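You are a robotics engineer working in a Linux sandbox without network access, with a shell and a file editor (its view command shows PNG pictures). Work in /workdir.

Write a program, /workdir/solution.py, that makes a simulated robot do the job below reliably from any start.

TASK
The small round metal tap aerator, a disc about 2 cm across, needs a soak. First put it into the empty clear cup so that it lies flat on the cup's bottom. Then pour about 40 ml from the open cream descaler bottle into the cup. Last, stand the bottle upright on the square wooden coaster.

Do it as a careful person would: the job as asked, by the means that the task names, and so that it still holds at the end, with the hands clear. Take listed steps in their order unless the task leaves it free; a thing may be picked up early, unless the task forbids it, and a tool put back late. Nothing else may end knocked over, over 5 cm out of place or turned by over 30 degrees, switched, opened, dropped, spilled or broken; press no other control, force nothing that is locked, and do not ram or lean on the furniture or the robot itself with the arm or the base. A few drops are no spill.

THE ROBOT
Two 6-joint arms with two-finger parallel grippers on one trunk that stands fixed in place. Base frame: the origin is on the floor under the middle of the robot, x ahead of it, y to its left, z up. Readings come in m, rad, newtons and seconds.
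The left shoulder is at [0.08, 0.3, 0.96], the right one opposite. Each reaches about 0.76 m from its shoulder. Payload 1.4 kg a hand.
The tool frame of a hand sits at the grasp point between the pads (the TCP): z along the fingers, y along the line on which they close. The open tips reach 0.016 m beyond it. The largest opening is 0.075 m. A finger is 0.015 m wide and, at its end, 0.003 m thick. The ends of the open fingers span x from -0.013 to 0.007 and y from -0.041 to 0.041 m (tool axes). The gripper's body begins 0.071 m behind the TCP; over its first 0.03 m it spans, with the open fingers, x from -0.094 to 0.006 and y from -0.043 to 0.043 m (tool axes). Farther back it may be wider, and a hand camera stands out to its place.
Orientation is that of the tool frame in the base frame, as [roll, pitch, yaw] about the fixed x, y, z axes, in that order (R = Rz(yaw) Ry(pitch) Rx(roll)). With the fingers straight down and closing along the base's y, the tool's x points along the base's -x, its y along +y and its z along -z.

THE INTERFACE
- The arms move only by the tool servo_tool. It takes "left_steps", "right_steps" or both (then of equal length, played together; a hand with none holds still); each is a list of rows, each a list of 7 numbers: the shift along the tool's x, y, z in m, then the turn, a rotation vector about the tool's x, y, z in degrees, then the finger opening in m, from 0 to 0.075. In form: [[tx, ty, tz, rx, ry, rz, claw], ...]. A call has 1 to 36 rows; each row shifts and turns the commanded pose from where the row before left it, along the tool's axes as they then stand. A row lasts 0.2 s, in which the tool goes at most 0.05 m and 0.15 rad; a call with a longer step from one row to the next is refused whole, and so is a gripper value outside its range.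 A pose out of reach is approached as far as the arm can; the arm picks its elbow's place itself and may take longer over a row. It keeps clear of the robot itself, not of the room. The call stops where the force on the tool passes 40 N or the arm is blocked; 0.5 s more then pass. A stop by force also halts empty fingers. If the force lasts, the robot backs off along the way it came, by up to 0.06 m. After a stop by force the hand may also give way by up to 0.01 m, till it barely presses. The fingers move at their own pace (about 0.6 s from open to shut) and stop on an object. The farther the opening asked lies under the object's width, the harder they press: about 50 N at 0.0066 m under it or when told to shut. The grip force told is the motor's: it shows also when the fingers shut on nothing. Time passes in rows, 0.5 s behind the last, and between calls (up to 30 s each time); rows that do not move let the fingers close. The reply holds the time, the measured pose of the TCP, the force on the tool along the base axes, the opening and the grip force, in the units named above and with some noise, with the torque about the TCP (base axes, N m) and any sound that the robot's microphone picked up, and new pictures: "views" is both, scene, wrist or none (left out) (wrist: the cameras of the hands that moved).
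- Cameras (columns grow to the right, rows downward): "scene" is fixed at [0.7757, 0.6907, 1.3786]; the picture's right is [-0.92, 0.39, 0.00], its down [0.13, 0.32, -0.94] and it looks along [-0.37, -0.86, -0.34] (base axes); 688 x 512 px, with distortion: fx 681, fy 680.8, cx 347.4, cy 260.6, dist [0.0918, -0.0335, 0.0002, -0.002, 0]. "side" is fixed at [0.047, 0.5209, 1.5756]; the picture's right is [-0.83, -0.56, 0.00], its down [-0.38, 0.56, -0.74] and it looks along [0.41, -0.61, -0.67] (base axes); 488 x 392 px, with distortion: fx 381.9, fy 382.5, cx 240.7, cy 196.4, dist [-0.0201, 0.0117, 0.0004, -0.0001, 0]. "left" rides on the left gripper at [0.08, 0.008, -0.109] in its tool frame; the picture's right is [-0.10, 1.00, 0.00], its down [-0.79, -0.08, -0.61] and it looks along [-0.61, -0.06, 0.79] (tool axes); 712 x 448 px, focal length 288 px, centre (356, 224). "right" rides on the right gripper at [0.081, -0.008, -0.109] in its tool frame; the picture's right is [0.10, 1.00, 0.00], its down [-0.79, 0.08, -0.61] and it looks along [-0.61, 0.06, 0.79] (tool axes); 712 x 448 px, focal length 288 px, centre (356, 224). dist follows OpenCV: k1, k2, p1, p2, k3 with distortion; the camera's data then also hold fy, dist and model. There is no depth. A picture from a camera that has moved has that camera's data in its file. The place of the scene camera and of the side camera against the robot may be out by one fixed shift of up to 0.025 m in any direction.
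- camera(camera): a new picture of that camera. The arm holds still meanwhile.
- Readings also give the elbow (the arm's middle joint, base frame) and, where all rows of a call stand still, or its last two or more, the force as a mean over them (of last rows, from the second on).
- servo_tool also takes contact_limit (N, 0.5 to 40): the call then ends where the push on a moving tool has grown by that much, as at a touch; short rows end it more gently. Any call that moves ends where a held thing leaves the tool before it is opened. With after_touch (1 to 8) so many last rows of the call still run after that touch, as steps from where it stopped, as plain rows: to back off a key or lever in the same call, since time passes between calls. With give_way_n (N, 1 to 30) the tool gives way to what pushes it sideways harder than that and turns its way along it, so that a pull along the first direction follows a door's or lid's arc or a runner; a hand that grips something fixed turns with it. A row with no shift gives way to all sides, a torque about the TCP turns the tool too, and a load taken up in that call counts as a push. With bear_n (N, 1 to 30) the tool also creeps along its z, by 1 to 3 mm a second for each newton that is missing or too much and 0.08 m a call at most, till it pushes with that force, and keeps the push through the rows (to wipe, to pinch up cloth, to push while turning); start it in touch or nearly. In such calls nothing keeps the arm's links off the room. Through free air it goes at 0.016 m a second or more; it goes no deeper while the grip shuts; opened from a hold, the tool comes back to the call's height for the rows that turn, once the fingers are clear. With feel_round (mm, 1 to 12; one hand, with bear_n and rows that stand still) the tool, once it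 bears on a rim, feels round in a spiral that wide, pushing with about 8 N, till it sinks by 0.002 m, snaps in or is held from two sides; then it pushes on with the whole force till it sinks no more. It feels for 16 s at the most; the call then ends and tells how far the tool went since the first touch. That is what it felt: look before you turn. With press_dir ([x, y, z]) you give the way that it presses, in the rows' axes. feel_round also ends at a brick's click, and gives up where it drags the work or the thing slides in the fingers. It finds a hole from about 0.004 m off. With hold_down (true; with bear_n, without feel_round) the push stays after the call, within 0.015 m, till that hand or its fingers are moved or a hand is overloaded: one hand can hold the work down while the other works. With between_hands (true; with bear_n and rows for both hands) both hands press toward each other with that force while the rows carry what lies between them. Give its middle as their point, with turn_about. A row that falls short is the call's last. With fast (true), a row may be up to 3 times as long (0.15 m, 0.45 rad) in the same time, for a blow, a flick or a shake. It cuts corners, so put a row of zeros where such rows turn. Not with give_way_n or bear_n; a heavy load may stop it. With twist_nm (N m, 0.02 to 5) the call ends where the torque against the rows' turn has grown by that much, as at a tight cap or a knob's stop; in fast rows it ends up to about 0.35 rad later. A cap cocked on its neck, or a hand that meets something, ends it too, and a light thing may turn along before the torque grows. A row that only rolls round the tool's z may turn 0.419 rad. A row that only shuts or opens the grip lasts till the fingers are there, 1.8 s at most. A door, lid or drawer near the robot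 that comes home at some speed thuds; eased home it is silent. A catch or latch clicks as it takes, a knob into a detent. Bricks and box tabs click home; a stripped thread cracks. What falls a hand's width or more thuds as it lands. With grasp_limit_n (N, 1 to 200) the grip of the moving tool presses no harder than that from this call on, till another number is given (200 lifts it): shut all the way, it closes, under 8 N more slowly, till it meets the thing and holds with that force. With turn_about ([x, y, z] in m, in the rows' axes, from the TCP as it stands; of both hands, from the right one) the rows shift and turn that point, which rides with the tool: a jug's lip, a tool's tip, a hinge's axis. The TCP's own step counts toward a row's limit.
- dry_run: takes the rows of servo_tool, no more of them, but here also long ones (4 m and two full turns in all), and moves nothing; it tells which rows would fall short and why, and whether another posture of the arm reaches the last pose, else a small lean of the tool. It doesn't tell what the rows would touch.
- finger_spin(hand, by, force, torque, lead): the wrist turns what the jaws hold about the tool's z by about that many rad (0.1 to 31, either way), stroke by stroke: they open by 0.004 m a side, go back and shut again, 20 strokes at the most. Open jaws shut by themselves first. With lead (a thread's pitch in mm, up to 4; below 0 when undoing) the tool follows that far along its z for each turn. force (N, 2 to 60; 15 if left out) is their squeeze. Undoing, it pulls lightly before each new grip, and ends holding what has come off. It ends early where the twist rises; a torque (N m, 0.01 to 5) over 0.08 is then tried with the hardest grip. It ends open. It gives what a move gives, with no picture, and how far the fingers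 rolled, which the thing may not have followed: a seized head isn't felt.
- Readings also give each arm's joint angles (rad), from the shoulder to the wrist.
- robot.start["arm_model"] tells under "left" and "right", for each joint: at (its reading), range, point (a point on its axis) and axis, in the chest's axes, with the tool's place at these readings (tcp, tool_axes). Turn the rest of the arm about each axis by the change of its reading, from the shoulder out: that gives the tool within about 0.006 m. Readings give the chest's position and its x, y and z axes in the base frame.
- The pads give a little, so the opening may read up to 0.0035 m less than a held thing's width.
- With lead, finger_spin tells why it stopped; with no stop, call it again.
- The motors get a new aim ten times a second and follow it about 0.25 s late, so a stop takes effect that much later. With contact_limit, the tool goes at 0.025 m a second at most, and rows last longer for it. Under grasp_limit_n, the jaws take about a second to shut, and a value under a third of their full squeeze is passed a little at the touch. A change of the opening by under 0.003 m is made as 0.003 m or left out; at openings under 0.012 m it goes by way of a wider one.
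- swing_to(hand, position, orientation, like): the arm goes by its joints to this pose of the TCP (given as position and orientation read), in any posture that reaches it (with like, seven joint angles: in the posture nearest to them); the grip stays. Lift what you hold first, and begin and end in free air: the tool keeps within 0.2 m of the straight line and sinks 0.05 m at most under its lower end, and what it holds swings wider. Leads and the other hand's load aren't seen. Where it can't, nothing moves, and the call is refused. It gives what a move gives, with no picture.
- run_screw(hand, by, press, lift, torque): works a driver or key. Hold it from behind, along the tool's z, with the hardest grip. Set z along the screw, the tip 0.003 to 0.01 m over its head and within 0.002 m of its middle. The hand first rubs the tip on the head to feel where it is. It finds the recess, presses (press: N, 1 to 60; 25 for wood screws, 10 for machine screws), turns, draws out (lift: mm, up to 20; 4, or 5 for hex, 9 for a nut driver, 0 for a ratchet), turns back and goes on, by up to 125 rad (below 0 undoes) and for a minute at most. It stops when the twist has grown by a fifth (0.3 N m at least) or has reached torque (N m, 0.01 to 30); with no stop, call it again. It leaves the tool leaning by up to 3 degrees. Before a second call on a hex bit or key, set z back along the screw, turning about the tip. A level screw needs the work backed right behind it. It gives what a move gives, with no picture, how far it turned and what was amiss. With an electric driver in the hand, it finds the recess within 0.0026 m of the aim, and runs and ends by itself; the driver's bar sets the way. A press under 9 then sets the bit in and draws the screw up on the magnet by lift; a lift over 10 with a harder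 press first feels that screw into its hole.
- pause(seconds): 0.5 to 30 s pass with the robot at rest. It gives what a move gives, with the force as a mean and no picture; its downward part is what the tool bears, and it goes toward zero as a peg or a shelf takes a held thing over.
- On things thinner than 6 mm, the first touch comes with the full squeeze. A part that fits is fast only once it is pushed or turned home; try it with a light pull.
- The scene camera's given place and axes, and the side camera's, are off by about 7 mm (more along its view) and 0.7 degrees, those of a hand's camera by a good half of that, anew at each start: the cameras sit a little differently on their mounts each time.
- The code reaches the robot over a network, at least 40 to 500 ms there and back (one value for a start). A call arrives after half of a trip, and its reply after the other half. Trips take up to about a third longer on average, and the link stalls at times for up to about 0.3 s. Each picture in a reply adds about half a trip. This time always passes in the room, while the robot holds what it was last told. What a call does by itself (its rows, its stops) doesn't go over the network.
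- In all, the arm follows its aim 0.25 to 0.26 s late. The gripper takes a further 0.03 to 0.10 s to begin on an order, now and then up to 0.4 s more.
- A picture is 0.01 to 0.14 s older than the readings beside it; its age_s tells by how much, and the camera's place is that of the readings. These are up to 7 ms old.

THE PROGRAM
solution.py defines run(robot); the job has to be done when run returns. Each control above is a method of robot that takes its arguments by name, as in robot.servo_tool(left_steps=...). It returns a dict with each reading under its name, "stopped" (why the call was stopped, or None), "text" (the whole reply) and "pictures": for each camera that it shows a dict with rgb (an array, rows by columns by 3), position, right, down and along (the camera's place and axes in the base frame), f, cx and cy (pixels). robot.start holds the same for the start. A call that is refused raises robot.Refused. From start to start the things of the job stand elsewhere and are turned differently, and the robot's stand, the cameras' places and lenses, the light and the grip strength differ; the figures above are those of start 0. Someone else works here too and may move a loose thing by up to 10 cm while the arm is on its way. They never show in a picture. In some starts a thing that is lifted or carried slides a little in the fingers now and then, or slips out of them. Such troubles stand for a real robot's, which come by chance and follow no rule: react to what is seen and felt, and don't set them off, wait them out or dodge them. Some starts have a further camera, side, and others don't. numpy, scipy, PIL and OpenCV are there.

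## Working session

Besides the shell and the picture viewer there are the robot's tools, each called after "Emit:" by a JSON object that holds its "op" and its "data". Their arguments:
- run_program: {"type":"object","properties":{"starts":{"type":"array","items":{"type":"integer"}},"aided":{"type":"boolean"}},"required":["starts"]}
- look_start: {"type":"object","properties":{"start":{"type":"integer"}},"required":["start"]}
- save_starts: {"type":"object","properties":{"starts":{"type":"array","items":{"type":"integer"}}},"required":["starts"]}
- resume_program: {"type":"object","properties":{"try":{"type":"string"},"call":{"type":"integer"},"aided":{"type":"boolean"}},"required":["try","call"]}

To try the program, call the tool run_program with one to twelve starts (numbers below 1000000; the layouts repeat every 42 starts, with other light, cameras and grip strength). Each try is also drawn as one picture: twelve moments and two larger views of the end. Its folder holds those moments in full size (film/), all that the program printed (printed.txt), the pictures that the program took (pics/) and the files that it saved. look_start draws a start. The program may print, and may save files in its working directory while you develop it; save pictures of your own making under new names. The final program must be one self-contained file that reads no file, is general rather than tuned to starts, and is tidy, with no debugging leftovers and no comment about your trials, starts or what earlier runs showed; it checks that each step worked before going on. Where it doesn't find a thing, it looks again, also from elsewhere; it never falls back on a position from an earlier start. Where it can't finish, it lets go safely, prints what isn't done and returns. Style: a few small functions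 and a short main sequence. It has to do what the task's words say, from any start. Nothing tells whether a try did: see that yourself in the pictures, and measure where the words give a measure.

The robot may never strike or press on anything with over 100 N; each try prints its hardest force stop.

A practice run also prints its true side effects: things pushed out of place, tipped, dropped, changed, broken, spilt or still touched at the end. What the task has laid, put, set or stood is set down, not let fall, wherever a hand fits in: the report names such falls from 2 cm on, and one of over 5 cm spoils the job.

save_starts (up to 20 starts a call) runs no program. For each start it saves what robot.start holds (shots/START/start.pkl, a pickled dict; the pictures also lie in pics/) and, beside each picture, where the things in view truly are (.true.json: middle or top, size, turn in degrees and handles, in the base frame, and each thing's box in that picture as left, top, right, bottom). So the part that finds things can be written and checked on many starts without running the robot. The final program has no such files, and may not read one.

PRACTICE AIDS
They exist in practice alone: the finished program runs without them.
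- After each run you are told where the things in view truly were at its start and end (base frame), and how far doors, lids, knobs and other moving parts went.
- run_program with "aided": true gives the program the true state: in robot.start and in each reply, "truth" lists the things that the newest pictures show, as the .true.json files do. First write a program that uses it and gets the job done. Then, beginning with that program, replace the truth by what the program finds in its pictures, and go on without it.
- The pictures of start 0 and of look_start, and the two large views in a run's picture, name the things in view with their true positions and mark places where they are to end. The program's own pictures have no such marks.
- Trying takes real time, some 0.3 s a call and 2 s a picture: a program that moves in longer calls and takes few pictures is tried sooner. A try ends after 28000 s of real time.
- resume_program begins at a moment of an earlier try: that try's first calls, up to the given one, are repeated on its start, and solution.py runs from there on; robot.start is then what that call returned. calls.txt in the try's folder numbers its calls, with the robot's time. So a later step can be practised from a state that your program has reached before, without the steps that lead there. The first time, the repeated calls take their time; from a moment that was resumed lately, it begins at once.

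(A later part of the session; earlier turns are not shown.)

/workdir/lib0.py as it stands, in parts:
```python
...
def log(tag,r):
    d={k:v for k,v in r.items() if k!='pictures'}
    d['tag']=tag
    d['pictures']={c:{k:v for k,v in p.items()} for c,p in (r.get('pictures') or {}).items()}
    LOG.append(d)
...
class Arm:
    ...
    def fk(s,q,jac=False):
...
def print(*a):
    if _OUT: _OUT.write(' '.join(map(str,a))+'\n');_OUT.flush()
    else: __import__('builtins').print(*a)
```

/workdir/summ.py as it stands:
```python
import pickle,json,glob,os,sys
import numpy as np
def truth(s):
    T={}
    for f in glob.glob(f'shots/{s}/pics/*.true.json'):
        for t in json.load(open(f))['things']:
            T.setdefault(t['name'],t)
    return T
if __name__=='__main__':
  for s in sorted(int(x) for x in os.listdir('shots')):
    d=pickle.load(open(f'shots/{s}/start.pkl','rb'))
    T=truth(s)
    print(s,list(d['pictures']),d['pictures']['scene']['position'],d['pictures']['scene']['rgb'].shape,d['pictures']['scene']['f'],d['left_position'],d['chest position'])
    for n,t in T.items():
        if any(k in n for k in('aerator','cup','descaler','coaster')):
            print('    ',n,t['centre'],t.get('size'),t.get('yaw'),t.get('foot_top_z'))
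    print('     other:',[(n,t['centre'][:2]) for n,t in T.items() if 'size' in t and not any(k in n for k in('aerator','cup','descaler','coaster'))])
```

```bash
cd /workdir; cat runs/008_start0/out.txt | cut -c1-250; python3 - <<'E'
from lib0 import *
class Rb: pass
rb=Rb();rb.start=pickle.load(open('shots/0/start.pkl','rb'))
for h in('left','right'):
    A=Arm(rb,h)
    q=np.array([0,0,np.pi/2,np.pi/2,np.pi/2,0])
    p,R,J,P=A.fk(q,True);print(p,R,P,J[3:].T,sep='\n')
E
```

```text
1 pre right t 23.1 p [ 0.6042 -0.1656  1.0112] err [ 1.9  4.7 11.2] lag [-0.36  0.41  0.74  0.26  0.5   0.28] F [1.0, 0.3, 2.6] w 0.0749 0.0 None []
2 pre right t 24.1 p [ 0.6299 -0.1598  0.9739] err [-1.5  3.5  3.9] lag [-0.25  0.52 -0.03 -0.18  0.5   0.17] F [-6.9, -0.6, -0.4] w 0.0749 0.0 None []
3 at right t 25.5 p [ 0.681  -0.1481  0.9811] err [ 0.9  3.6 11.1] lag [-0.13  0.78  0.15  0.71  0.5   0.28] F [-11.9, -3.4, -1.3] w 0.0749 0.0 None []
4 grip right t 26.9 p [ 0.6818 -0.1487  0.9815] err [ 1.7  3.  11.5] lag [-0.13  0.67  0.26  0.76  0.39  0.28] F [-1.5, 0.4, 1.1] w 0.059 38.7 None []
5 lift right t 28.9 p [ 0.6761 -0.1506  1.0485] err [ -4.    1.1 -11.5] lag [-0.07 -0.02 -1.3  -0.49  0.39  0.11] F [-5.9, -1.9, -4.3] w 0.059 38.8 None []
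{'name': 'descaler bottle', 'centre': [0.676, -0.15, 1.032], 'size': [0.06, 0.058, 0.13], 'yaw': 32.0, 'tilt': 3, 'foot_top_z': [0.964, 1.099]} [0.0148 0.0006 0.0072]
6 obs left t 31.3 p [0.553  0.1686 1.0012] err [-2.   0.6  1.2] lag [-0.12  0.31  0.02 -0.43 -0.63 -0.47] F [-9.3, 1.0, -2.2] w 0.0749 0.0 None []
7 pre right t 34.1 p [ 0.593  -0.0223  1.0354] err [ -1.7  -2.4 -21.1] lag [ 0.21 -1.39 -0.08 -1.78  0.64  0.41] F [7.0, 3.4, -0.4] w 0.059 38.8 None []
8 pre right t 35.7 p [ 0.5915 -0.024   1.032 ] err [-3.  -3.2 -3.6] lag [ 0.43  1.07 -2.16  0.45  1.1  -0.03] F [-6.0, -5.9, -5.5] w 0.059 38.9 None []
unreach 0.14935905390808338 [ 0.6442  1.1636  0.36    1.2489  2.0805 -0.3725]Traceback (most recent call last):
  File "<stdin>", line 7, in <module>
TypeError: print() got an unexpected keyword argument 'sep'
```

```bash
cd /workdir; python3 - <<'E'
from lib0 import *
from builtins import print
class Rb: pass
rb=Rb();rb.start=pickle.load(open('shots/0/start.pkl','rb'))
for h in('left','right'):
    A=Arm(rb,h)
    q=np.array([0,0,np.pi/2,np.pi/2,np.pi/2,0])
    p,R,J,P=A.fk(q,True);print(p,R,P,J[3:].T,sep='\n')
E
```

```text
[0.281  0.3    1.0437]
[[-1.     -0.0001  0.    ]
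 [-0.0001  1.      0.0001]
 [-0.      0.0001 -1.    ]]
[[0.06   0.3    0.9191]
 [0.08   0.3    0.96  ]
 [0.08   0.2999 1.2241]
 [0.325  0.3    1.284 ]
 [0.3645 0.3    1.21  ]
 [0.325  0.3    1.1747]]
[[ 0.      0.     -1.    ]
 [ 0.0001  1.      0.    ]
 [ 0.0001  1.      0.    ]
 [ 0.0001  1.      0.    ]
 [ 1.     -0.0001  0.0001]
 [-0.0001 -0.0001  1.    ]]
[ 0.281  -0.3     1.0437]
[[-1.     -0.     -0.0001]
 [-0.      1.     -0.    ]
 [ 0.0001 -0.     -1.    ]]
[[ 0.06   -0.3     0.9191]
 [ 0.08   -0.3     0.96  ]
 [ 0.08   -0.3     1.224 ]
 [ 0.325  -0.2999  1.284 ]
 [ 0.3645 -0.2999  1.21  ]
 [ 0.3251 -0.3     1.1747]]
[[ 0.      0.      1.    ]
 [-0.0001  1.      0.    ]
 [-0.0001  1.      0.    ]
 [-0.0001  1.     -0.    ]
 [-1.     -0.0001  0.0002]
 [-0.0001 -0.     -1.    ]]
```

```bash
cd /workdir; cat > core.py <<'E'
import numpy as np, cv2, pickle
from scipy.spatial.transform import Rotation
np.set_printoptions(suppress=True,precision=4,linewidth=200)
rad=np.radians
UP=np.array([0,0,1.])
def turn(v):
    v=np.asarray(v,float)
    return Rotation.from_rotvec(v.reshape(-1,3)).as_matrix().reshape(v.shape[:-1]+(3,3))
def angle(R): return Rotation.from_matrix(R).as_rotvec()
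def pose(p,R):
    p=np.asarray(p,float)
    T=np.zeros(np.broadcast_shapes(p.shape[:-1],R.shape[:-2])+(4,4))
    T[...,:3,:3],T[...,:3,3],T[...,3,3]=R,p,1
    return T
def aim(yaw,tilt):
    return turn(np.multiply.outer(yaw,UP))@turn(np.multiply.outer(np.pi-np.asarray(tilt),[0,1.,0]))
def heading(yaw): return np.stack([np.cos(yaw),np.sin(yaw),0*yaw],-1)
LO=np.array([-2.5,-1.5,.24,-1.536,-1.536,-2.06]);HI=np.array([2.5,2.05,3.05,1.536,1.536,2.06])
def ik(T,side):
    base=np.array([.06,.3*side,.96]);R=T[...,:3,:3]
    W=T[...,:3,3]-R@[.044,0,.1663]-base
    q1=np.arctan2(W[...,1],W[...,0]);M=turn(np.multiply.outer(-q1,UP))@R
    S=np.arctan2(M[...,0,2],M[...,2,2])%(2*np.pi)
    r=np.hypot(W[...,0],W[...,1])-.02-.074*np.sin(S);z=W[...,2]-.074*np.cos(S)
    reach=np.hypot(r,z);bend=np.arccos(np.clip((reach**2-.264**2-.2522**2)/(2*.264*.2522),-1,1))
    q2=np.arctan2(r,z)-np.arctan2(.2522*np.sin(bend),.264+.2522*np.cos(bend));q3=bend+.2402
    q=np.stack([q1,q2,q3,S-q2-q3,-np.arcsin(M[...,1,2]),np.arctan2(M[...,1,0],M[...,1,1])],-1)
    return q,reach
def fk(q,side):
    q1,q2,q3,q4,q5,q6=np.moveaxis(np.asarray(q,float),-1,0)
    Y=turn(np.multiply.outer(q1,UP));S=q2+q3+q4
    R=Y@turn(np.multiply.outer(S,[0,1.,0]))@turn(np.multiply.outer(q5,[1.,0,0]))@turn(np.multiply.outer(q6,UP))
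    pts=[np.array([.06,.3*side,.96])+.02*heading(q1)]
    for l,a in((.264,q2),(.2522,q2+q3-.2402),(.074,S)):
        pts.append(pts[-1]+l*(np.sin(a)[...,None]*heading(q1)+np.cos(a)[...,None]*UP))
    return pose(pts[-1]+R@[.044,0,.1663],R),np.stack(pts,-2)
def reach_ok(T,side,m=.05,rmax=.5145):
    q,r=ik(T,side)
    return (r<rmax)&(q>LO+m).all(-1)&(q<HI-m).all(-1)
E
python3 - <<'E'
from core import *
import summ
L=pickle.load(open('runs/008_start0/log.pkl','rb'))
r=L[8]
for h,s in(('left',1),('right',-1)):
    T=pose(r[h+'_position'],Rotation.from_euler('xyz',r[h+'_orientation']).as_matrix())
    q,_=ik(T,s);print(q,r[h+'_joint angles'],abs(fk(q,s)[0]-T).max())
def pourposes(c,y,psi,s,t,hg=.07):
    phi=rad(np.array([0,20,40,55,65,75,85,95.]))
    d=heading(y+s*(np.pi/2-psi));Q=turn(np.outer(phi,np.cross(UP,d)))
    h=np.interp(np.degrees(phi),[0,45,60,75,90],[.145,.075,.05,.035,.028])
    lip=c+np.outer(.06+h,UP)-np.outer(np.interp(np.degrees(phi),[0,45],[.04,.008]),d)
    return pose(lip-Q@(d*.018+UP*(.13-hg)),Q@aim(y,t))
for s0 in range(32):
    c=np.r_[summ.truth(s0)['dosing cup']['centre'][:2],.9];o=[]
    for side in(-1,1):
        y0=np.arctan2(c[1]-.3*side,c[0]-.06)
        for s in (1,-1):
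            o.append(' '.join(f'{sum(reach_ok(pourposes(c,y0+rad(dy),rad(psi),s,rad(66)),side).all() for dy in range(-60,61,5)):2d}' for psi in (0,15,25,35,45)))
    print(f'{s0:2d}',c[:2],' | '.join(o))
E
```

```text
[-0.1953  0.4237  1.3688  0.611   0.2801  0.2967] [0.195, 0.424, 0.0, 1.368, 0.611, 1.29, -0.297] 3.3306690738754696e-16
[ 0.5698  0.7322  0.8627  0.6524  0.2749 -0.2188] [0.569, 0.731, 0.0, 0.866, 0.649, 1.845, -0.22] 4.440892098500626e-16
 0 [0.607 0.037] 13 10  6  3  0 | 13 10  6  3  0 | 16 13 10  7  3 | 16 13 10  7  3
 1 [ 0.53  -0.149] 20 20 17 15 12 | 20 20 17 15 12 | 12  9  6  1  0 | 12  9  6  1  0
 2 [ 0.452 -0.062] 21 20 18 15 13 | 21 20 18 15 13 | 20 18 15 13 10 | 20 18 15 13 10
 3 [0.526 0.121] 15 12  8  5  0 | 15 12  8  5  0 | 20 19 16 15 12 | 20 19 16 15 12
 4 [0.464 0.113] 18 15 13 10  6 | 18 15 13 10  6 | 21 20 18 15 13 | 21 20 18 15 13
 5 [0.491 0.092] 18 15 12  9  5 | 18 15 12  9  5 | 21 20 18 15 12 | 21 20 18 15 12
 6 [ 0.642 -0.05 ] 13 10  8  4  0 | 13 10  8  4  0 |  7  5  0  0  0 |  7  5  0  0  0
 7 [ 0.508 -0.061] 21 19 16 14 12 | 21 19 16 14 12 | 18 15 13 10  6 | 18 15 13 10  6
 8 [0.707 0.155]  0  0  0  0  0 |  0  0  0  0  0 | 10  7  4  0  0 | 10  7  4  0  0
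 9 [0.711 0.003]  0  0  0  0  0 |  0  0  0  0  0 |  0  0  0  0  0 |  0  0  0  0  0
10 [ 0.603 -0.024] 16 13 10  7  3 | 16 13 10  7  3 | 14 10  8  4  0 | 14 10  8  4  0
11 [ 0.452 -0.021] 21 20 18 15 12 | 21 20 18 15 12 | 20 19 16 14 12 | 20 19 16 14 12
12 [ 0.525 -0.035] 20 17 15 12 10 | 20 17 15 12 10 | 18 16 13 10  6 | 18 16 13 10  6
13 [ 0.486 -0.11 ] 21 20 18 15 12 | 21 20 18 15 12 | 17 15 11  8  5 | 17 15 11  8  5
14 [0.511 0.121] 16 12  9  6  1 | 16 12  9  6  1 | 21 20 18 15 12 | 21 20 18 15 12
15 [0.674 0.148]  0  0  0  0  0 |  0  0  0  0  0 | 14 10  8  4  0 | 14 10  8  4  0
16 [0.698 0.025]  0  0  0  0  0 |  0  0  0  0  0 |  2  0  0  0  0 |  2  0  0  0  0
17 [0.542 0.068] 16 13 10  7  3 | 16 13 10  7  3 | 20 17 15 13 10 | 20 17 15 13 10
18 [0.637 0.201]  0  0  0  0  0 |  0  0  0  0  0 | 17 15 12  9  5 | 17 15 12  9  5
19 [0.722 0.191]  0  0  0  0  0 |  0  0  0  0  0 |  8  5  2  0  0 |  8  5  2  0  0
20 [0.649 0.174]  0  0  0  0  0 |  0  0  0  0  0 | 16 13 11  7  3 | 16 13 11  7  3
21 [ 0.726 -0.06 ]  0  0  0  0  0 |  0  0  0  0  0 |  0  0  0  0  0 |  0  0  0  0  0
22 [0.596 0.072] 12  8  6  1  0 | 12  8  6  1  0 | 18 15 12  9  5 | 18 15 12  9  5
23 [0.522 0.072] 17 15 11  8  5 | 17 15 11  8  5 | 21 19 16 14 10 | 21 19 16 14 10
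24 [0.535 0.039] 18 15 12  9  5 | 18 15 12  9  5 | 20 17 15 12 10 | 20 17 15 12 10
25 [0.584 0.026] 16 12  9  6  1 | 16 12  9  6  1 | 17 15 11  8  5 | 17 15 11  8  5
26 [0.505 0.037] 19 16 13 11  8 | 19 16 13 11  8 | 21 19 16 14 10 | 21 19 16 14 10
27 [0.581 0.111] 10  7  4  0  0 | 10  7  4  0  0 | 19 16 15 12  8 | 19 16 15 12  8
28 [0.653 0.065]  0  0  0  0  0 |  0  0  0  0  0 | 13 10  7  3  0 | 13 10  7  3  0
29 [ 0.627 -0.088] 16 13 10  7  3 | 16 13 10  7  3 |  5  3  0  0  0 |  5  3  0  0  0
30 [ 0.628 -0.038] 15 12  8  5  0 | 15 12  8  5  0 | 10  7  4  0  0 | 10  7  4  0  0
31 [0.666 0.05 ]  0  0  0  0  0 |  0  0  0  0  0 | 11  8  4  0  0 | 11  8  4  0  0
```

```bash
cd /workdir; cat > arm1.py <<'E'
LOG=[]
_OUT=open('out.txt','w')
def say(*a): _OUT.write(' '.join(map(str,a))+'\n');_OUT.flush()
def log(tag,r,**k):
    d=dict(r);d['tag']=tag;d.update(k);LOG.append(d);return r
def dump(): pickle.dump(LOG,open('log.pkl','wb'))
def tru(r,name):
    for t in r.get('truth',[]):
        if name in t['name']: return t
def tp(r,name): return np.array(tru(r,name)['centre'])
def cam(robot,c,tag=''): return log(tag,robot.camera(camera=c))
def between(A,B,step=.03,swing=.12):
    w=angle(A[:3,:3].T@B[:3,:3]);d=B[:3,3]-A[:3,3]
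    n=int(max(np.linalg.norm(d)/step,np.linalg.norm(w)/swing))+1;f=np.arange(1,n+1)[:,None]/n
    return pose(A[:3,3]+f*d,A[:3,:3]@turn(f*w))
class Arm:
    def __init__(s,robot,h):
        s.robot,s.h,s.side=robot,h,1 if h=='left' else -1
        s.read(robot.start);s.cmd=s.T;s.g=min(s.width,.075)
    def read(s,r):
        s.last=r;s.T=pose(r[s.h+'_position'],Rotation.from_euler('xyz',r[s.h+'_orientation']).as_matrix());s.width=r[s.h+'_gripper_width']
    @property
    def p(s): return s.T[:3,3]
    @property
    def R(s): return s.T[:3,:3]
    def yaw(s,p): return np.arctan2(p[1]-.3*s.side,p[0]-.06)
    def follow(s,Ts,g=None,step=.03,swing=.12,hold=0,tag='',**kw):
        if g is not None: s.g=g
        rows=[];q0=ik(s.T,s.side)[0]
        for T in np.reshape(Ts,(-1,4,4)):
            for B in between(s.cmd,T,step,swing):
                D=np.linalg.inv(s.cmd)@B;rows.append([*map(float,D[:3,3]),*map(float,np.degrees(angle(D[:3,:3]))),s.g]);s.cmd=B
        rows+=[[0,0,0,0,0,0,s.g]]*hold
        for i in range(0,len(rows),36):
            k=dict(kw)
            if i+36<len(rows): k.pop('views',None)
            s.read(s.robot.servo_tool(**{s.h+'_steps':rows[i:i+36]},**k))
        r=s.last;q=ik(s.T,s.side)[0];qc=ik(s.cmd,s.side)[0]
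        log(tag,r,hand=s.h,cmd=s.cmd,q=q,qc=qc,dq=q-q0)
        say(len(LOG)-1,tag,s.h,'t',r['t'],'p',s.p,'err',((s.p-s.cmd[:3,3])*1e3).round(1),'lag',np.degrees(qc-q).round(2),'dq',np.degrees(q-q0).round(1),'F',r[s.h+'_contact_force'],'w',s.width,r[s.h+'_gripper_force'],r['stopped'],[l for l in r['text'].split('\n') if 'reach' in l or 'sound' in l])
        if r['stopped'] or 'out of reach' in r['text']: s.cmd=s.T
        return r
    def joints(s,q,**kw):
        q0=ik(s.cmd,s.side)[0];n=int(abs(q-q0).max()/.08)+1
        return s.follow(fk(np.linspace(q0,q,n+1)[1:],s.side)[0],**kw)
    def to(s,T,**kw): return s.joints(ik(T,s.side)[0],**kw)
    def shift(s,d,**kw): return s.follow(pose(s.cmd[:3,3]+d,s.cmd[:3,:3]),**kw)
    def fix(s,T):
        "command that should bring the measured pose to T"
        return pose(s.cmd[:3,3]+T[:3,3]-s.p,T[:3,:3]@s.R.T@s.cmd[:3,:3])
E
cat > exp5.py <<'E'
def run(robot):
  try:
    log('start',robot.start)
    L,R=Arm(robot,'left'),Arm(robot,'right')
    c=np.array([.605,.038,.9]);t=rad(66);A=R;R.g=0
    r=robot.start;ob=np.array([0.0148,0.0006,0.0072])
    L.to(pose(c+[-.05,.13,.10],aim(rad(-35),rad(45))),tag='obs',views='both')
    psi=rad(25)
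    def pourposes(y,deg):
        phi=rad(deg);d=heading(y+(np.pi/2-psi));Q=turn(np.outer(phi,np.cross(UP,d)))
        h=np.interp(deg,[0,45,60,75,90],[.145,.085,.06,.045,.035])
        lip=c+np.outer(.06+h,UP)-np.outer(np.interp(deg,[0,45],[.04,.008]),d)
        Rt=Q@aim(y,t)
        return pose(lip-Q@(d*.018+UP*.065)-Rt@ob,Rt)
    ys=[y for y in rad(np.arange(-20,90,5.)) if reach_ok(pourposes(y,np.arange(0,91,10.)),-1).all()];say(np.degrees(ys));y=ys[len(ys)//2]
    P=lambda a:pourposes(y,np.array([a*1.]))[0]
    R.follow(P(0),tag='pre',step=.015,views='wrist')
    for a in(25,45,60):
        r=R.follow(P(a),tag='pre',step=.015,hold=1,views='wrist')
    for a_ in list(range(66,87,2)):
        r=R.follow(P(a_),tag=f'a{a_}',step=.015,swing=.04,hold=2,views='wrist')
        say(tru(r,'descaler'),(P(a_)@np.r_[ob,1]).round(3))
        cam(robot,'left',f'a{a_}')
        robot.pause(seconds=3)
        cam(robot,'left',f'b{a_}')
    cam(robot,'scene','end')
    r=R.follow(P(45),tag='back',step=.03,views='both')
    r=R.follow(P(20),tag='back',step=.03,views='wrist')
    cam(robot,'left','end');cam(robot,'side','end')
  finally:
    dump()
E
cat core.py arm1.py exp5.py > solution.py
```

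```text
(no output)
```

Emit:
{"op": "resume_program", "data": {"try": "runs/008_start0", "call": 19, "aided": true}}

```text
start 0: the program ran to its end; ended at 98 s after 54 calls; force stops 0; side effects: descaler is still touched; picture: runs/009_start0/film.png
truly, at the start (base frame, m): tap aerator middle [0.425, -0.021, 0.906], turned 65.0 degrees; dosing cup middle [0.607, 0.037, 0.93], turned -147.0 degrees; descaler bottle middle [0.683, -0.151, 0.965], turned 32.0 degrees; split wooden coaster middle [0.538, -0.224, 0.906], turned 74.0 degrees; paint pad middle [0.43, 0.21, 0.927], turned -90.0 degrees; touch-up paint tray middle [0.43, 0.46, 0.91], turned -90.0 degrees; pressure sprayer middle [0.53, -0.411, 1.006], turned -90.0 degrees; right tool drawer middle [0.536, -0.23, 0.761], slid to 0.0 (shut 0.0, open 0.336); left tool drawer middle [0.536, 0.43, 0.761], slid to 0.0 (shut 0.0, open 0.336); glue gun switch middle [0.622, 0.362, 0.935], turned to -0.0 degrees (shut 0.0, open 40.0); sprayer vent key middle [0.576, -0.41, 1.056], slid to -0.0 (shut 0.0, open 0.003); glue gun middle [0.669, 0.35, 0.915], turned -90.0 degrees; sprayer pump handle middle [0.53, -0.41, 1.141], slid to -0.0 (shut 0.0, open 0.09); sprayer thumb trigger middle [0.53, -0.472, 1.105], slid to -0.0 (shut 0.0, open 0.003); glue gun trigger middle [0.672, 0.367, 0.915], slid to -0.0 (shut 0.0, open 0.014); dish soap bottle flip lid middle [0.134, -0.682, 0.776], turned to -0.0 degrees (shut 0.0, open 150.0)
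truly, at the end (base frame, m): dosing cup middle [0.605, 0.038, 0.93], turned -145.0 degrees; descaler bottle middle [0.629, -0.021, 1.017], turned 62.0 degrees; split wooden coaster middle [0.538, -0.224, 0.906], turned 74.0 degrees; descaler cap middle [0.7, -0.03, 0.91], turned 0.0 degrees; paint pad middle [0.43, 0.21, 0.927], turned -90.0 degrees; rechargeable battery middle [0.8, 0.03, 0.925], turned 0.0 degrees; glue gun switch middle [0.622, 0.362, 0.935], turned to -0.0 degrees (shut 0.0, open 40.0); rechargeable battery middle [0.8, 0.07, 0.925], turned 0.0 degrees; lantern middle [0.77, 0.15, 0.966], turned 0.0 degrees; glue gun middle [0.669, 0.35, 0.915], turned -90.0 degrees; lantern battery bay spring contact middle [0.804, 0.127, 0.958], slid to -0.0 (shut 0.0, open 0.004); glue gun trigger middle [0.672, 0.367, 0.915], slid to -0.0 (shut 0.0, open 0.014); pipe coupling middle [0.834, -0.174, 1.01], turned -90.0 degrees; pipe elbow middle [0.842, -0.189, 1.09], turned -90.0 degrees; pipe nut middle [0.834, -0.182, 0.915], turned -90.0 degrees; parts drawer b1 middle [0.866, -0.178, 1.014], slid to 0.0 (shut 0.0, open 0.105)
truly, parts that move: right tool drawer slides from 0 (shut) to 336 (open) mm: 0 at the start, 0 to 0 on the way, 0 at the end; left tool drawer slides from 0 (shut) to 336 (open) mm: 0 at the start, 0 to 0 on the way, 0 at the end; glue gun switch turns from 0 (shut) to 40 (open) degrees: -0 at the start, -0 to -0 on the way, -0 at the end; sprayer vent key slides from 0 (shut) to 3 (open) mm: -0 at the start, -0 to -0 on the way, -0 at the end; sprayer pump handle slides from 0 (shut) to 90 (open) mm: -0 at the start, -0 to -0 on the way, -0 at the end; sprayer thumb trigger slides from 0 (shut) to 3 (open) mm: -0 at the start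, -0 to -0 on the way, -0 at the end; glue gun trigger slides from 0 (shut) to 14 (open) mm: -0 at the start, -0 to -0 on the way, -0 at the end; dish soap bottle flip lid turns from 0 (shut) to 150 (open) degrees: -0 at the start, -0 to -0 on the way, -0 at the end
```

```bash
cd /workdir && ls && cat runs/009_start0/out.txt | head -80 && cat mont.py && cat core.py arm1.py exp5.py
```

```text
arm1.py
core.py
exp1.py
exp2.py
exp3.py
exp4.py
exp5.py
kin.py
lib0.py
model.py
mont.py
pics
runs
shots
solution.py
start0
summ.py
view
vis0.py
1 obs left t 32.9 p [0.552  0.1718 1.0015] err [-3.   3.8  1.5] lag [-0.34  0.49 -0.1  -0.89  0.08  0.12] dq [-10.4  24.3 -22.2 -44.5  17.1  17.1] F [-10.5, 1.7, -3.9] w 0.0749 0.1 None []
[35. 40. 45. 50. 55.]
2 pre right t 35.5 p [ 0.6282 -0.0226  1.0645] err [ 3.3 -5.3  8.1] lag [ 0.36  0.1   1.31 -0.81 -0.85 -0.18] dq [  7.9   1.1  -4.2   2.7 -19.8  -9.6] F [5.0, 1.6, 0.6] w 0.059 38.3 None []
3 pre right t 37.1 p [ 0.6276 -0.0232  1.0398] err [ 2.4 -5.   4.2] lag [ 0.5   0.03  0.75 -0.54 -0.02 -0.03] dq [  5.5   2.8  -4.1   8.   16.3 -19.7] F [-11.8, -6.3, -7.3] w 0.059 38.5 None []
4 pre right t 38.5 p [ 0.6257 -0.0177  1.0298] err [ 1.9 -3.4  5.9] lag [ 0.48 -0.05  1.36 -1.06  0.5  -0.11] dq [  5.1   2.8  -2.    1.9  14.6 -13.6] F [-5.1, -3.0, -3.4] w 0.059 38.5 None []
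5 pre right t 39.9 p [ 0.6293 -0.0201  1.0205] err [ 4.2 -2.2  8.5] lag [ 0.51 -0.62  2.84 -1.74  0.54 -0.04] dq [  2.7   1.9   1.9  -3.5  10.5 -10.9] F [2.4, 1.0, 0.9] w 0.059 38.4 None []
6 a66 right t 41.5 p [ 0.6295 -0.0205  1.0203] err [ 4.2 -2.   8.9] lag [ 0.51 -0.38  2.41 -1.33  0.58 -0.11] dq [ 1.   0.5  1.1 -1.9  4.1 -4.4] F [-0.3, -1.0, 0.0] w 0.059 39.0 None []
{'name': 'descaler bottle', 'centre': [0.634, -0.029, 1.008], 'size': [0.06, 0.058, 0.13], 'yaw': 42.0, 'tilt': 66, 'foot_top_z': [0.944, 1.073]} [ 0.631 -0.032  1.004  1.   ]
9 a68 right t 46.4 p [ 0.6304 -0.02    1.0194] err [ 5.1 -1.5  8.2] lag [ 0.56 -0.49  2.42 -1.09  0.81 -0.11] dq [ 0.3  0.3  0.3 -0.9  1.2 -1.5] F [-0.8, -0.8, -0.1] w 0.059 38.4 None []
{'name': 'descaler bottle', 'centre': [0.635, -0.029, 1.008], 'size': [0.06, 0.058, 0.13], 'yaw': 41.0, 'tilt': 68, 'foot_top_z': [0.945, 1.071]} [ 0.631 -0.032  1.004  1.   ]
12 a70 right t 51.2 p [ 0.6297 -0.0203  1.021 ] err [ 4.4 -1.8 10. ] lag [ 0.49 -0.3   2.4  -1.25  0.58  0.08] dq [ 0.4  0.   0.3 -0.5  1.6 -1.8] F [1.0, 0.0, 1.1] w 0.059 38.7 None []
{'name': 'descaler bottle', 'centre': [0.635, -0.029, 1.01], 'size': [0.06, 0.058, 0.13], 'yaw': 39.0, 'tilt': 70, 'foot_top_z': [0.948, 1.071]} [ 0.631 -0.033  1.005  1.   ]
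15 a72 right t 56.1 p [ 0.6298 -0.0202  1.0205] err [ 4.5 -1.8  9.6] lag [ 0.51 -0.4   2.62 -1.48  0.64 -0.12] dq [ 0.3  0.3  0.1 -0.5  1.3 -1.4] F [-0.3, -0.3, -0.1] w 0.059 39.0 None []
{'name': 'descaler bottle', 'centre': [0.635, -0.029, 1.009], 'size': [0.06, 0.058, 0.13], 'yaw': 37.0, 'tilt': 72, 'foot_top_z': [0.95, 1.069]} [ 0.631 -0.033  1.005  1.   ]
18 a74 right t 61.0 p [ 0.6308 -0.0196  1.0152] err [ 5.6 -1.3  4.5] lag [ 0.56 -0.55  1.71 -0.34  0.83  0.13] dq [ 0.3  0.4  1.3 -2.   1.2 -1.9] F [1.3, 0.4, -0.7] w 0.059 38.5 None []
{'name': 'descaler bottle', 'centre': [0.636, -0.028, 1.004], 'size': [0.06, 0.058, 0.13], 'yaw': 36.0, 'tilt': 74, 'foot_top_z': [0.946, 1.062]} [ 0.631 -0.033  1.005  1.   ]
21 a76 right t 65.9 p [ 0.63   -0.0199  1.0177] err [ 4.8 -1.8  6.9] lag [ 0.53 -0.52  2.35 -1.27  0.7  -0.02] dq [ 0.3  0.2 -0.3  0.1  1.5 -1.5] F [-1.8, -1.7, -0.2] w 0.059 39.1 None []
{'name': 'descaler bottle', 'centre': [0.635, -0.029, 1.007], 'size': [0.06, 0.058, 0.13], 'yaw': 34.0, 'tilt': 76, 'foot_top_z': [0.951, 1.063]} [ 0.631 -0.033  1.006  1.   ]
24 a78 right t 70.8 p [ 0.6306 -0.019   1.0204] err [ 5.5 -1.1  9.1] lag [ 0.51 -0.51  2.56 -1.05  0.66  0.18] dq [ 0.3  0.2  0.1 -1.   1.4 -1.9] F [-0.9, -1.2, -0.4] w 0.059 38.2 None []
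{'name': 'descaler bottle', 'centre': [0.636, -0.028, 1.01], 'size': [0.06, 0.058, 0.13], 'yaw': 32.0, 'tilt': 78, 'foot_top_z': [0.956, 1.064]} [ 0.631 -0.033  1.007  1.   ]
27 a80 right t 75.7 p [ 0.6309 -0.0195  1.0184] err [ 5.9 -1.9  6.7] lag [ 0.6  -0.49  1.98 -0.54  0.7   0.33] dq [ 0.2  0.2  0.9 -1.4  1.3 -1.9] F [0.5, 0.9, 0.1] w 0.059 39.0 None []
{'name': 'descaler bottle', 'centre': [0.637, -0.028, 1.008], 'size': [0.06, 0.058, 0.13], 'yaw': 30.0, 'tilt': 80, 'foot_top_z': [0.956, 1.06]} [ 0.631 -0.033  1.008  1.   ]
30 a82 right t 80.6 p [ 0.6305 -0.0187  1.0207] err [ 5.7 -1.5  8.5] lag [ 0.54 -0.54  2.52 -1.11  0.63  0.4 ] dq [ 0.4  0.3 -0.2 -0.4  1.4 -1.8] F [-8.2, -6.7, -2.8] w 0.059 38.9 None []
{'name': 'descaler bottle', 'centre': [0.636, -0.027, 1.011], 'size': [0.06, 0.058, 0.13], 'yaw': 28.0, 'tilt': 82, 'foot_top_z': [0.962, 1.061]} [ 0.631 -0.032  1.009  1.   ]
33 a84 right t 85.5 p [ 0.6312 -0.0182  1.0236] err [ 6.5 -1.4 11. ] lag [ 0.61 -0.41  2.63 -0.88  0.81  0.4 ] dq [ 0.2  0.1  0.3 -1.3  1.1 -1.8] F [0.7, -0.1, 0.7] w 0.059 38.6 None []
{'name': 'descaler bottle', 'centre': [0.637, -0.026, 1.014], 'size': [0.06, 0.058, 0.13], 'yaw': 27.0, 'tilt': 84, 'foot_top_z': [0.966, 1.062]} [ 0.63  -0.032  1.01   1.   ]
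36 a86 right t 90.3 p [ 0.6308 -0.0178  1.0236] err [ 6.3 -1.5 10.6] lag [ 0.58 -0.34  2.34 -0.63  0.69  0.53] dq [ 0.3  0.2  0.7 -1.4  1.4 -2. ] F [0.0, 0.9, 0.3] w 0.059 38.1 None []
{'name': 'descaler bottle', 'centre': [0.637, -0.026, 1.015], 'size': [0.06, 0.058, 0.13], 'yaw': 25.0, 'tilt': 86, 'foot_top_z': [0.969, 1.06]} [ 0.63  -0.032  1.011  1.   ]
40 back right t 95.9 p [ 0.6284 -0.0117  1.0205] err [ 4.6  2.6 -3.4] lag [-0.17 -1.7   1.96 -0.16 -0.63  0.77] dq [ -6.1  -3.   -6.9  13.8 -26.7  31.8] F [-7.0, -4.6, -4.0] w 0.059 38.4 None []
41 back right t 97.5 p [ 0.6285 -0.0173  1.034 ] err [ 3.2  1.2 -5.1] lag [-0.21 -1.43  1.64 -0.72 -0.8   0.48] dq [ -6.2  -3.6   2.4  -1.8 -18.6  17.5] F [-2.9, -1.0, -2.4] w 0.059 38.1 None []
import cv2,sys,pickle,numpy as np
def mont(ims,out,cols=3,w=None):
    H=max(i.shape[0] for i in ims);W=max(i.shape[1] for i in ims)
    ims=[cv2.copyMakeBorder(i,0,H-i.shape[0],0,W-i.shape[1],0) for i in ims]
    while len(ims)%cols: ims.append(ims[0]*0)
    m=np.vstack([np.hstack(ims[i:i+cols]) for i in range(0,len(ims),cols)])
    if w: m=cv2.resize(m,(w,int(m.shape[0]*w/m.shape[1])),interpolation=cv2.INTER_AREA)
    cv2.imwrite(out,m)
if __name__=='__main__':
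    L=pickle.load(open(f'runs/{sys.argv[1]}/log.pkl','rb'));ims=[]
    for a in sys.argv[3:]:
        i,c,*crop=a.split(':');im=L[int(i)]['pictures'][c]['rgb'][...,::-1].copy()
        if crop:
            x,y,w,h,s=map(int,crop[0].split(','));im=cv2.resize(im[y:y+h,x:x+w],None,fx=s,fy=s,interpolation=cv2.INTER_CUBIC)
        cv2.putText(im,f'{i} {L[int(i)]["tag"]}',(5,18),0,.6,(0,255,0),2);ims.append(im)
    mont(ims,'view/a.jpg',int(sys.argv[2]))
import numpy as np, cv2, pickle
from scipy.spatial.transform import Rotation
np.set_printoptions(suppress=True,precision=4,linewidth=200)
rad=np.radians
UP=np.array([0,0,1.])
def turn(v):
    v=np.asarray(v,float)
    return Rotation.from_rotvec(v.reshape(-1,3)).as_matrix().reshape(v.shape[:-1]+(3,3))
def angle(R): return Rotation.from_matrix(R).as_rotvec()
def pose(p,R):
    p=np.asarray(p,float)
    T=np.zeros(np.broadcast_shapes(p.shape[:-1],R.shape[:-2])+(4,4))
    T[...,:3,:3],T[...,:3,3],T[...,3,3]=R,p,1
    return T
def aim(yaw,tilt):
    return turn(np.multiply.outer(yaw,UP))@turn(np.multiply.outer(np.pi-np.asarray(tilt),[0,1.,0]))
def heading(yaw): return np.stack([np.cos(yaw),np.sin(yaw),0*yaw],-1)
LO=np.array([-2.5,-1.5,.24,-1.536,-1.536,-2.06]);HI=np.array([2.5,2.05,3.05,1.536,1.536,2.06])
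def ik(T,side):
    base=np.array([.06,.3*side,.96]);R=T[...,:3,:3]
    W=T[...,:3,3]-R@[.044,0,.1663]-base
    q1=np.arctan2(W[...,1],W[...,0]);M=turn(np.multiply.outer(-q1,UP))@R
    S=np.arctan2(M[...,0,2],M[...,2,2])%(2*np.pi)
    r=np.hypot(W[...,0],W[...,1])-.02-.074*np.sin(S);z=W[...,2]-.074*np.cos(S)
    reach=np.hypot(r,z);bend=np.arccos(np.clip((reach**2-.264**2-.2522**2)/(2*.264*.2522),-1,1))
    q2=np.arctan2(r,z)-np.arctan2(.2522*np.sin(bend),.264+.2522*np.cos(bend));q3=bend+.2402
    q=np.stack([q1,q2,q3,S-q2-q3,-np.arcsin(M[...,1,2]),np.arctan2(M[...,1,0],M[...,1,1])],-1)
    return q,reach
def fk(q,side):
    q1,q2,q3,q4,q5,q6=np.moveaxis(np.asarray(q,float),-1,0)
    Y=turn(np.multiply.outer(q1,UP));S=q2+q3+q4
    R=Y@turn(np.multiply.outer(S,[0,1.,0]))@turn(np.multiply.outer(q5,[1.,0,0]))@turn(np.multiply.outer(q6,UP))
    pts=[np.array([.06,.3*side,.96])+.02*heading(q1)]
    for l,a in((.264,q2),(.2522,q2+q3-.2402),(.074,S)):
        pts.append(pts[-1]+l*(np.sin(a)[...,None]*heading(q1)+np.cos(a)[...,None]*UP))
    return pose(pts[-1]+R@[.044,0,.1663],R),np.stack(pts,-2)
def reach_ok(T,side,m=.05,rmax=.5145):
    q,r=ik(T,side)
    return (r<rmax)&(q>LO+m).all(-1)&(q<HI-m).all(-1)
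LOG=[]
_OUT=open('out.txt','w')
def say(*a): _OUT.write(' '.join(map(str,a))+'\n');_OUT.flush()
def log(tag,r,**k):
    d=dict(r);d['tag']=tag;d.update(k);LOG.append(d);return r
def dump(): pickle.dump(LOG,open('log.pkl','wb'))
def tru(r,name):
    for t in r.get('truth',[]):
        if name in t['name']: return t
def tp(r,name): return np.array(tru(r,name)['centre'])
def cam(robot,c,tag=''): return log(tag,robot.camera(camera=c))
def between(A,B,step=.03,swing=.12):
    w=angle(A[:3,:3].T@B[:3,:3]);d=B[:3,3]-A[:3,3]
    n=int(max(np.linalg.norm(d)/step,np.linalg.norm(w)/swing))+1;f=np.arange(1,n+1)[:,None]/n
    return pose(A[:3,3]+f*d,A[:3,:3]@turn(f*w))
class Arm:
    def __init__(s,robot,h):
        s.robot,s.h,s.side=robot,h,1 if h=='left' else -1
        s.read(robot.start);s.cmd=s.T;s.g=min(s.width,.075)
    def read(s,r):
        s.last=r;s.T=pose(r[s.h+'_position'],Rotation.from_euler('xyz',r[s.h+'_orientation']).as_matrix());s.width=r[s.h+'_gripper_width']
    @property
    def p(s): return s.T[:3,3]
    @property
    def R(s): return s.T[:3,:3]
    def yaw(s,p): return np.arctan2(p[1]-.3*s.side,p[0]-.06)
    def follow(s,Ts,g=None,step=.03,swing=.12,hold=0,tag='',**kw):
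        if g is not None: s.g=g
        rows=[];q0=ik(s.T,s.side)[0]
        for T in np.reshape(Ts,(-1,4,4)):
            for B in between(s.cmd,T,step,swing):
                D=np.linalg.inv(s.cmd)@B;rows.append([*map(float,D[:3,3]),*map(float,np.degrees(angle(D[:3,:3]))),s.g]);s.cmd=B
        rows+=[[0,0,0,0,0,0,s.g]]*hold
        for i in range(0,len(rows),36):
            k=dict(kw)
            if i+36<len(rows): k.pop('views',None)
            s.read(s.robot.servo_tool(**{s.h+'_steps':rows[i:i+36]},**k))
        r=s.last;q=ik(s.T,s.side)[0];qc=ik(s.cmd,s.side)[0]
        log(tag,r,hand=s.h,cmd=s.cmd,q=q,qc=qc,dq=q-q0)
        say(len(LOG)-1,tag,s.h,'t',r['t'],'p',s.p,'err',((s.p-s.cmd[:3,3])*1e3).round(1),'lag',np.degrees(qc-q).round(2),'dq',np.degrees(q-q0).round(1),'F',r[s.h+'_contact_force'],'w',s.width,r[s.h+'_gripper_force'],r['stopped'],[l for l in r['text'].split('\n') if 'reach' in l or 'sound' in l])
        if r['stopped'] or 'out of reach' in r['text']: s.cmd=s.T
        return r
    def joints(s,q,**kw):
        q0=ik(s.cmd,s.side)[0];n=int(abs(q-q0).max()/.08)+1
        return s.follow(fk(np.linspace(q0,q,n+1)[1:],s.side)[0],**kw)
    def to(s,T,**kw): return s.joints(ik(T,s.side)[0],**kw)
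    def shift(s,d,**kw): return s.follow(pose(s.cmd[:3,3]+d,s.cmd[:3,:3]),**kw)
    def fix(s,T):
        "command that should bring the measured pose to T"
        return pose(s.cmd[:3,3]+T[:3,3]-s.p,T[:3,:3]@s.R.T@s.cmd[:3,:3])
def run(robot):
  try:
    log('start',robot.start)
    L,R=Arm(robot,'left'),Arm(robot,'right')
    c=np.array([.605,.038,.9]);t=rad(66);A=R;R.g=0
    r=robot.start;ob=np.array([0.0148,0.0006,0.0072])
    L.to(pose(c+[-.05,.13,.10],aim(rad(-35),rad(45))),tag='obs',views='both')
    psi=rad(25)
    def pourposes(y,deg):
        phi=rad(deg);d=heading(y+(np.pi/2-psi));Q=turn(np.outer(phi,np.cross(UP,d)))
        h=np.interp(deg,[0,45,60,75,90],[.145,.085,.06,.045,.035])
        lip=c+np.outer(.06+h,UP)-np.outer(np.interp(deg,[0,45],[.04,.008]),d)
        Rt=Q@aim(y,t)
        return pose(lip-Q@(d*.018+UP*.065)-Rt@ob,Rt)
    ys=[y for y in rad(np.arange(-20,90,5.)) if reach_ok(pourposes(y,np.arange(0,91,10.)),-1).all()];say(np.degrees(ys));y=ys[len(ys)//2]
    P=lambda a:pourposes(y,np.array([a*1.]))[0]
    R.follow(P(0),tag='pre',step=.015,views='wrist')
    for a in(25,45,60):
        r=R.follow(P(a),tag='pre',step=.015,hold=1,views='wrist')
    for a_ in list(range(66,87,2)):
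        r=R.follow(P(a_),tag=f'a{a_}',step=.015,swing=.04,hold=2,views='wrist')
        say(tru(r,'descaler'),(P(a_)@np.r_[ob,1]).round(3))
        cam(robot,'left',f'a{a_}')
        robot.pause(seconds=3)
        cam(robot,'left',f'b{a_}')
    cam(robot,'scene','end')
    r=R.follow(P(45),tag='back',step=.03,views='both')
    r=R.follow(P(20),tag='back',step=.03,views='wrist')
    cam(robot,'left','end');cam(robot,'side','end')
  finally:
    dump()
```

```bash
cd /workdir && python3 mont.py 009_start0 2 1:left 6:right 8:left 23:left 38:left 42:left
```

```text
(no output)
```

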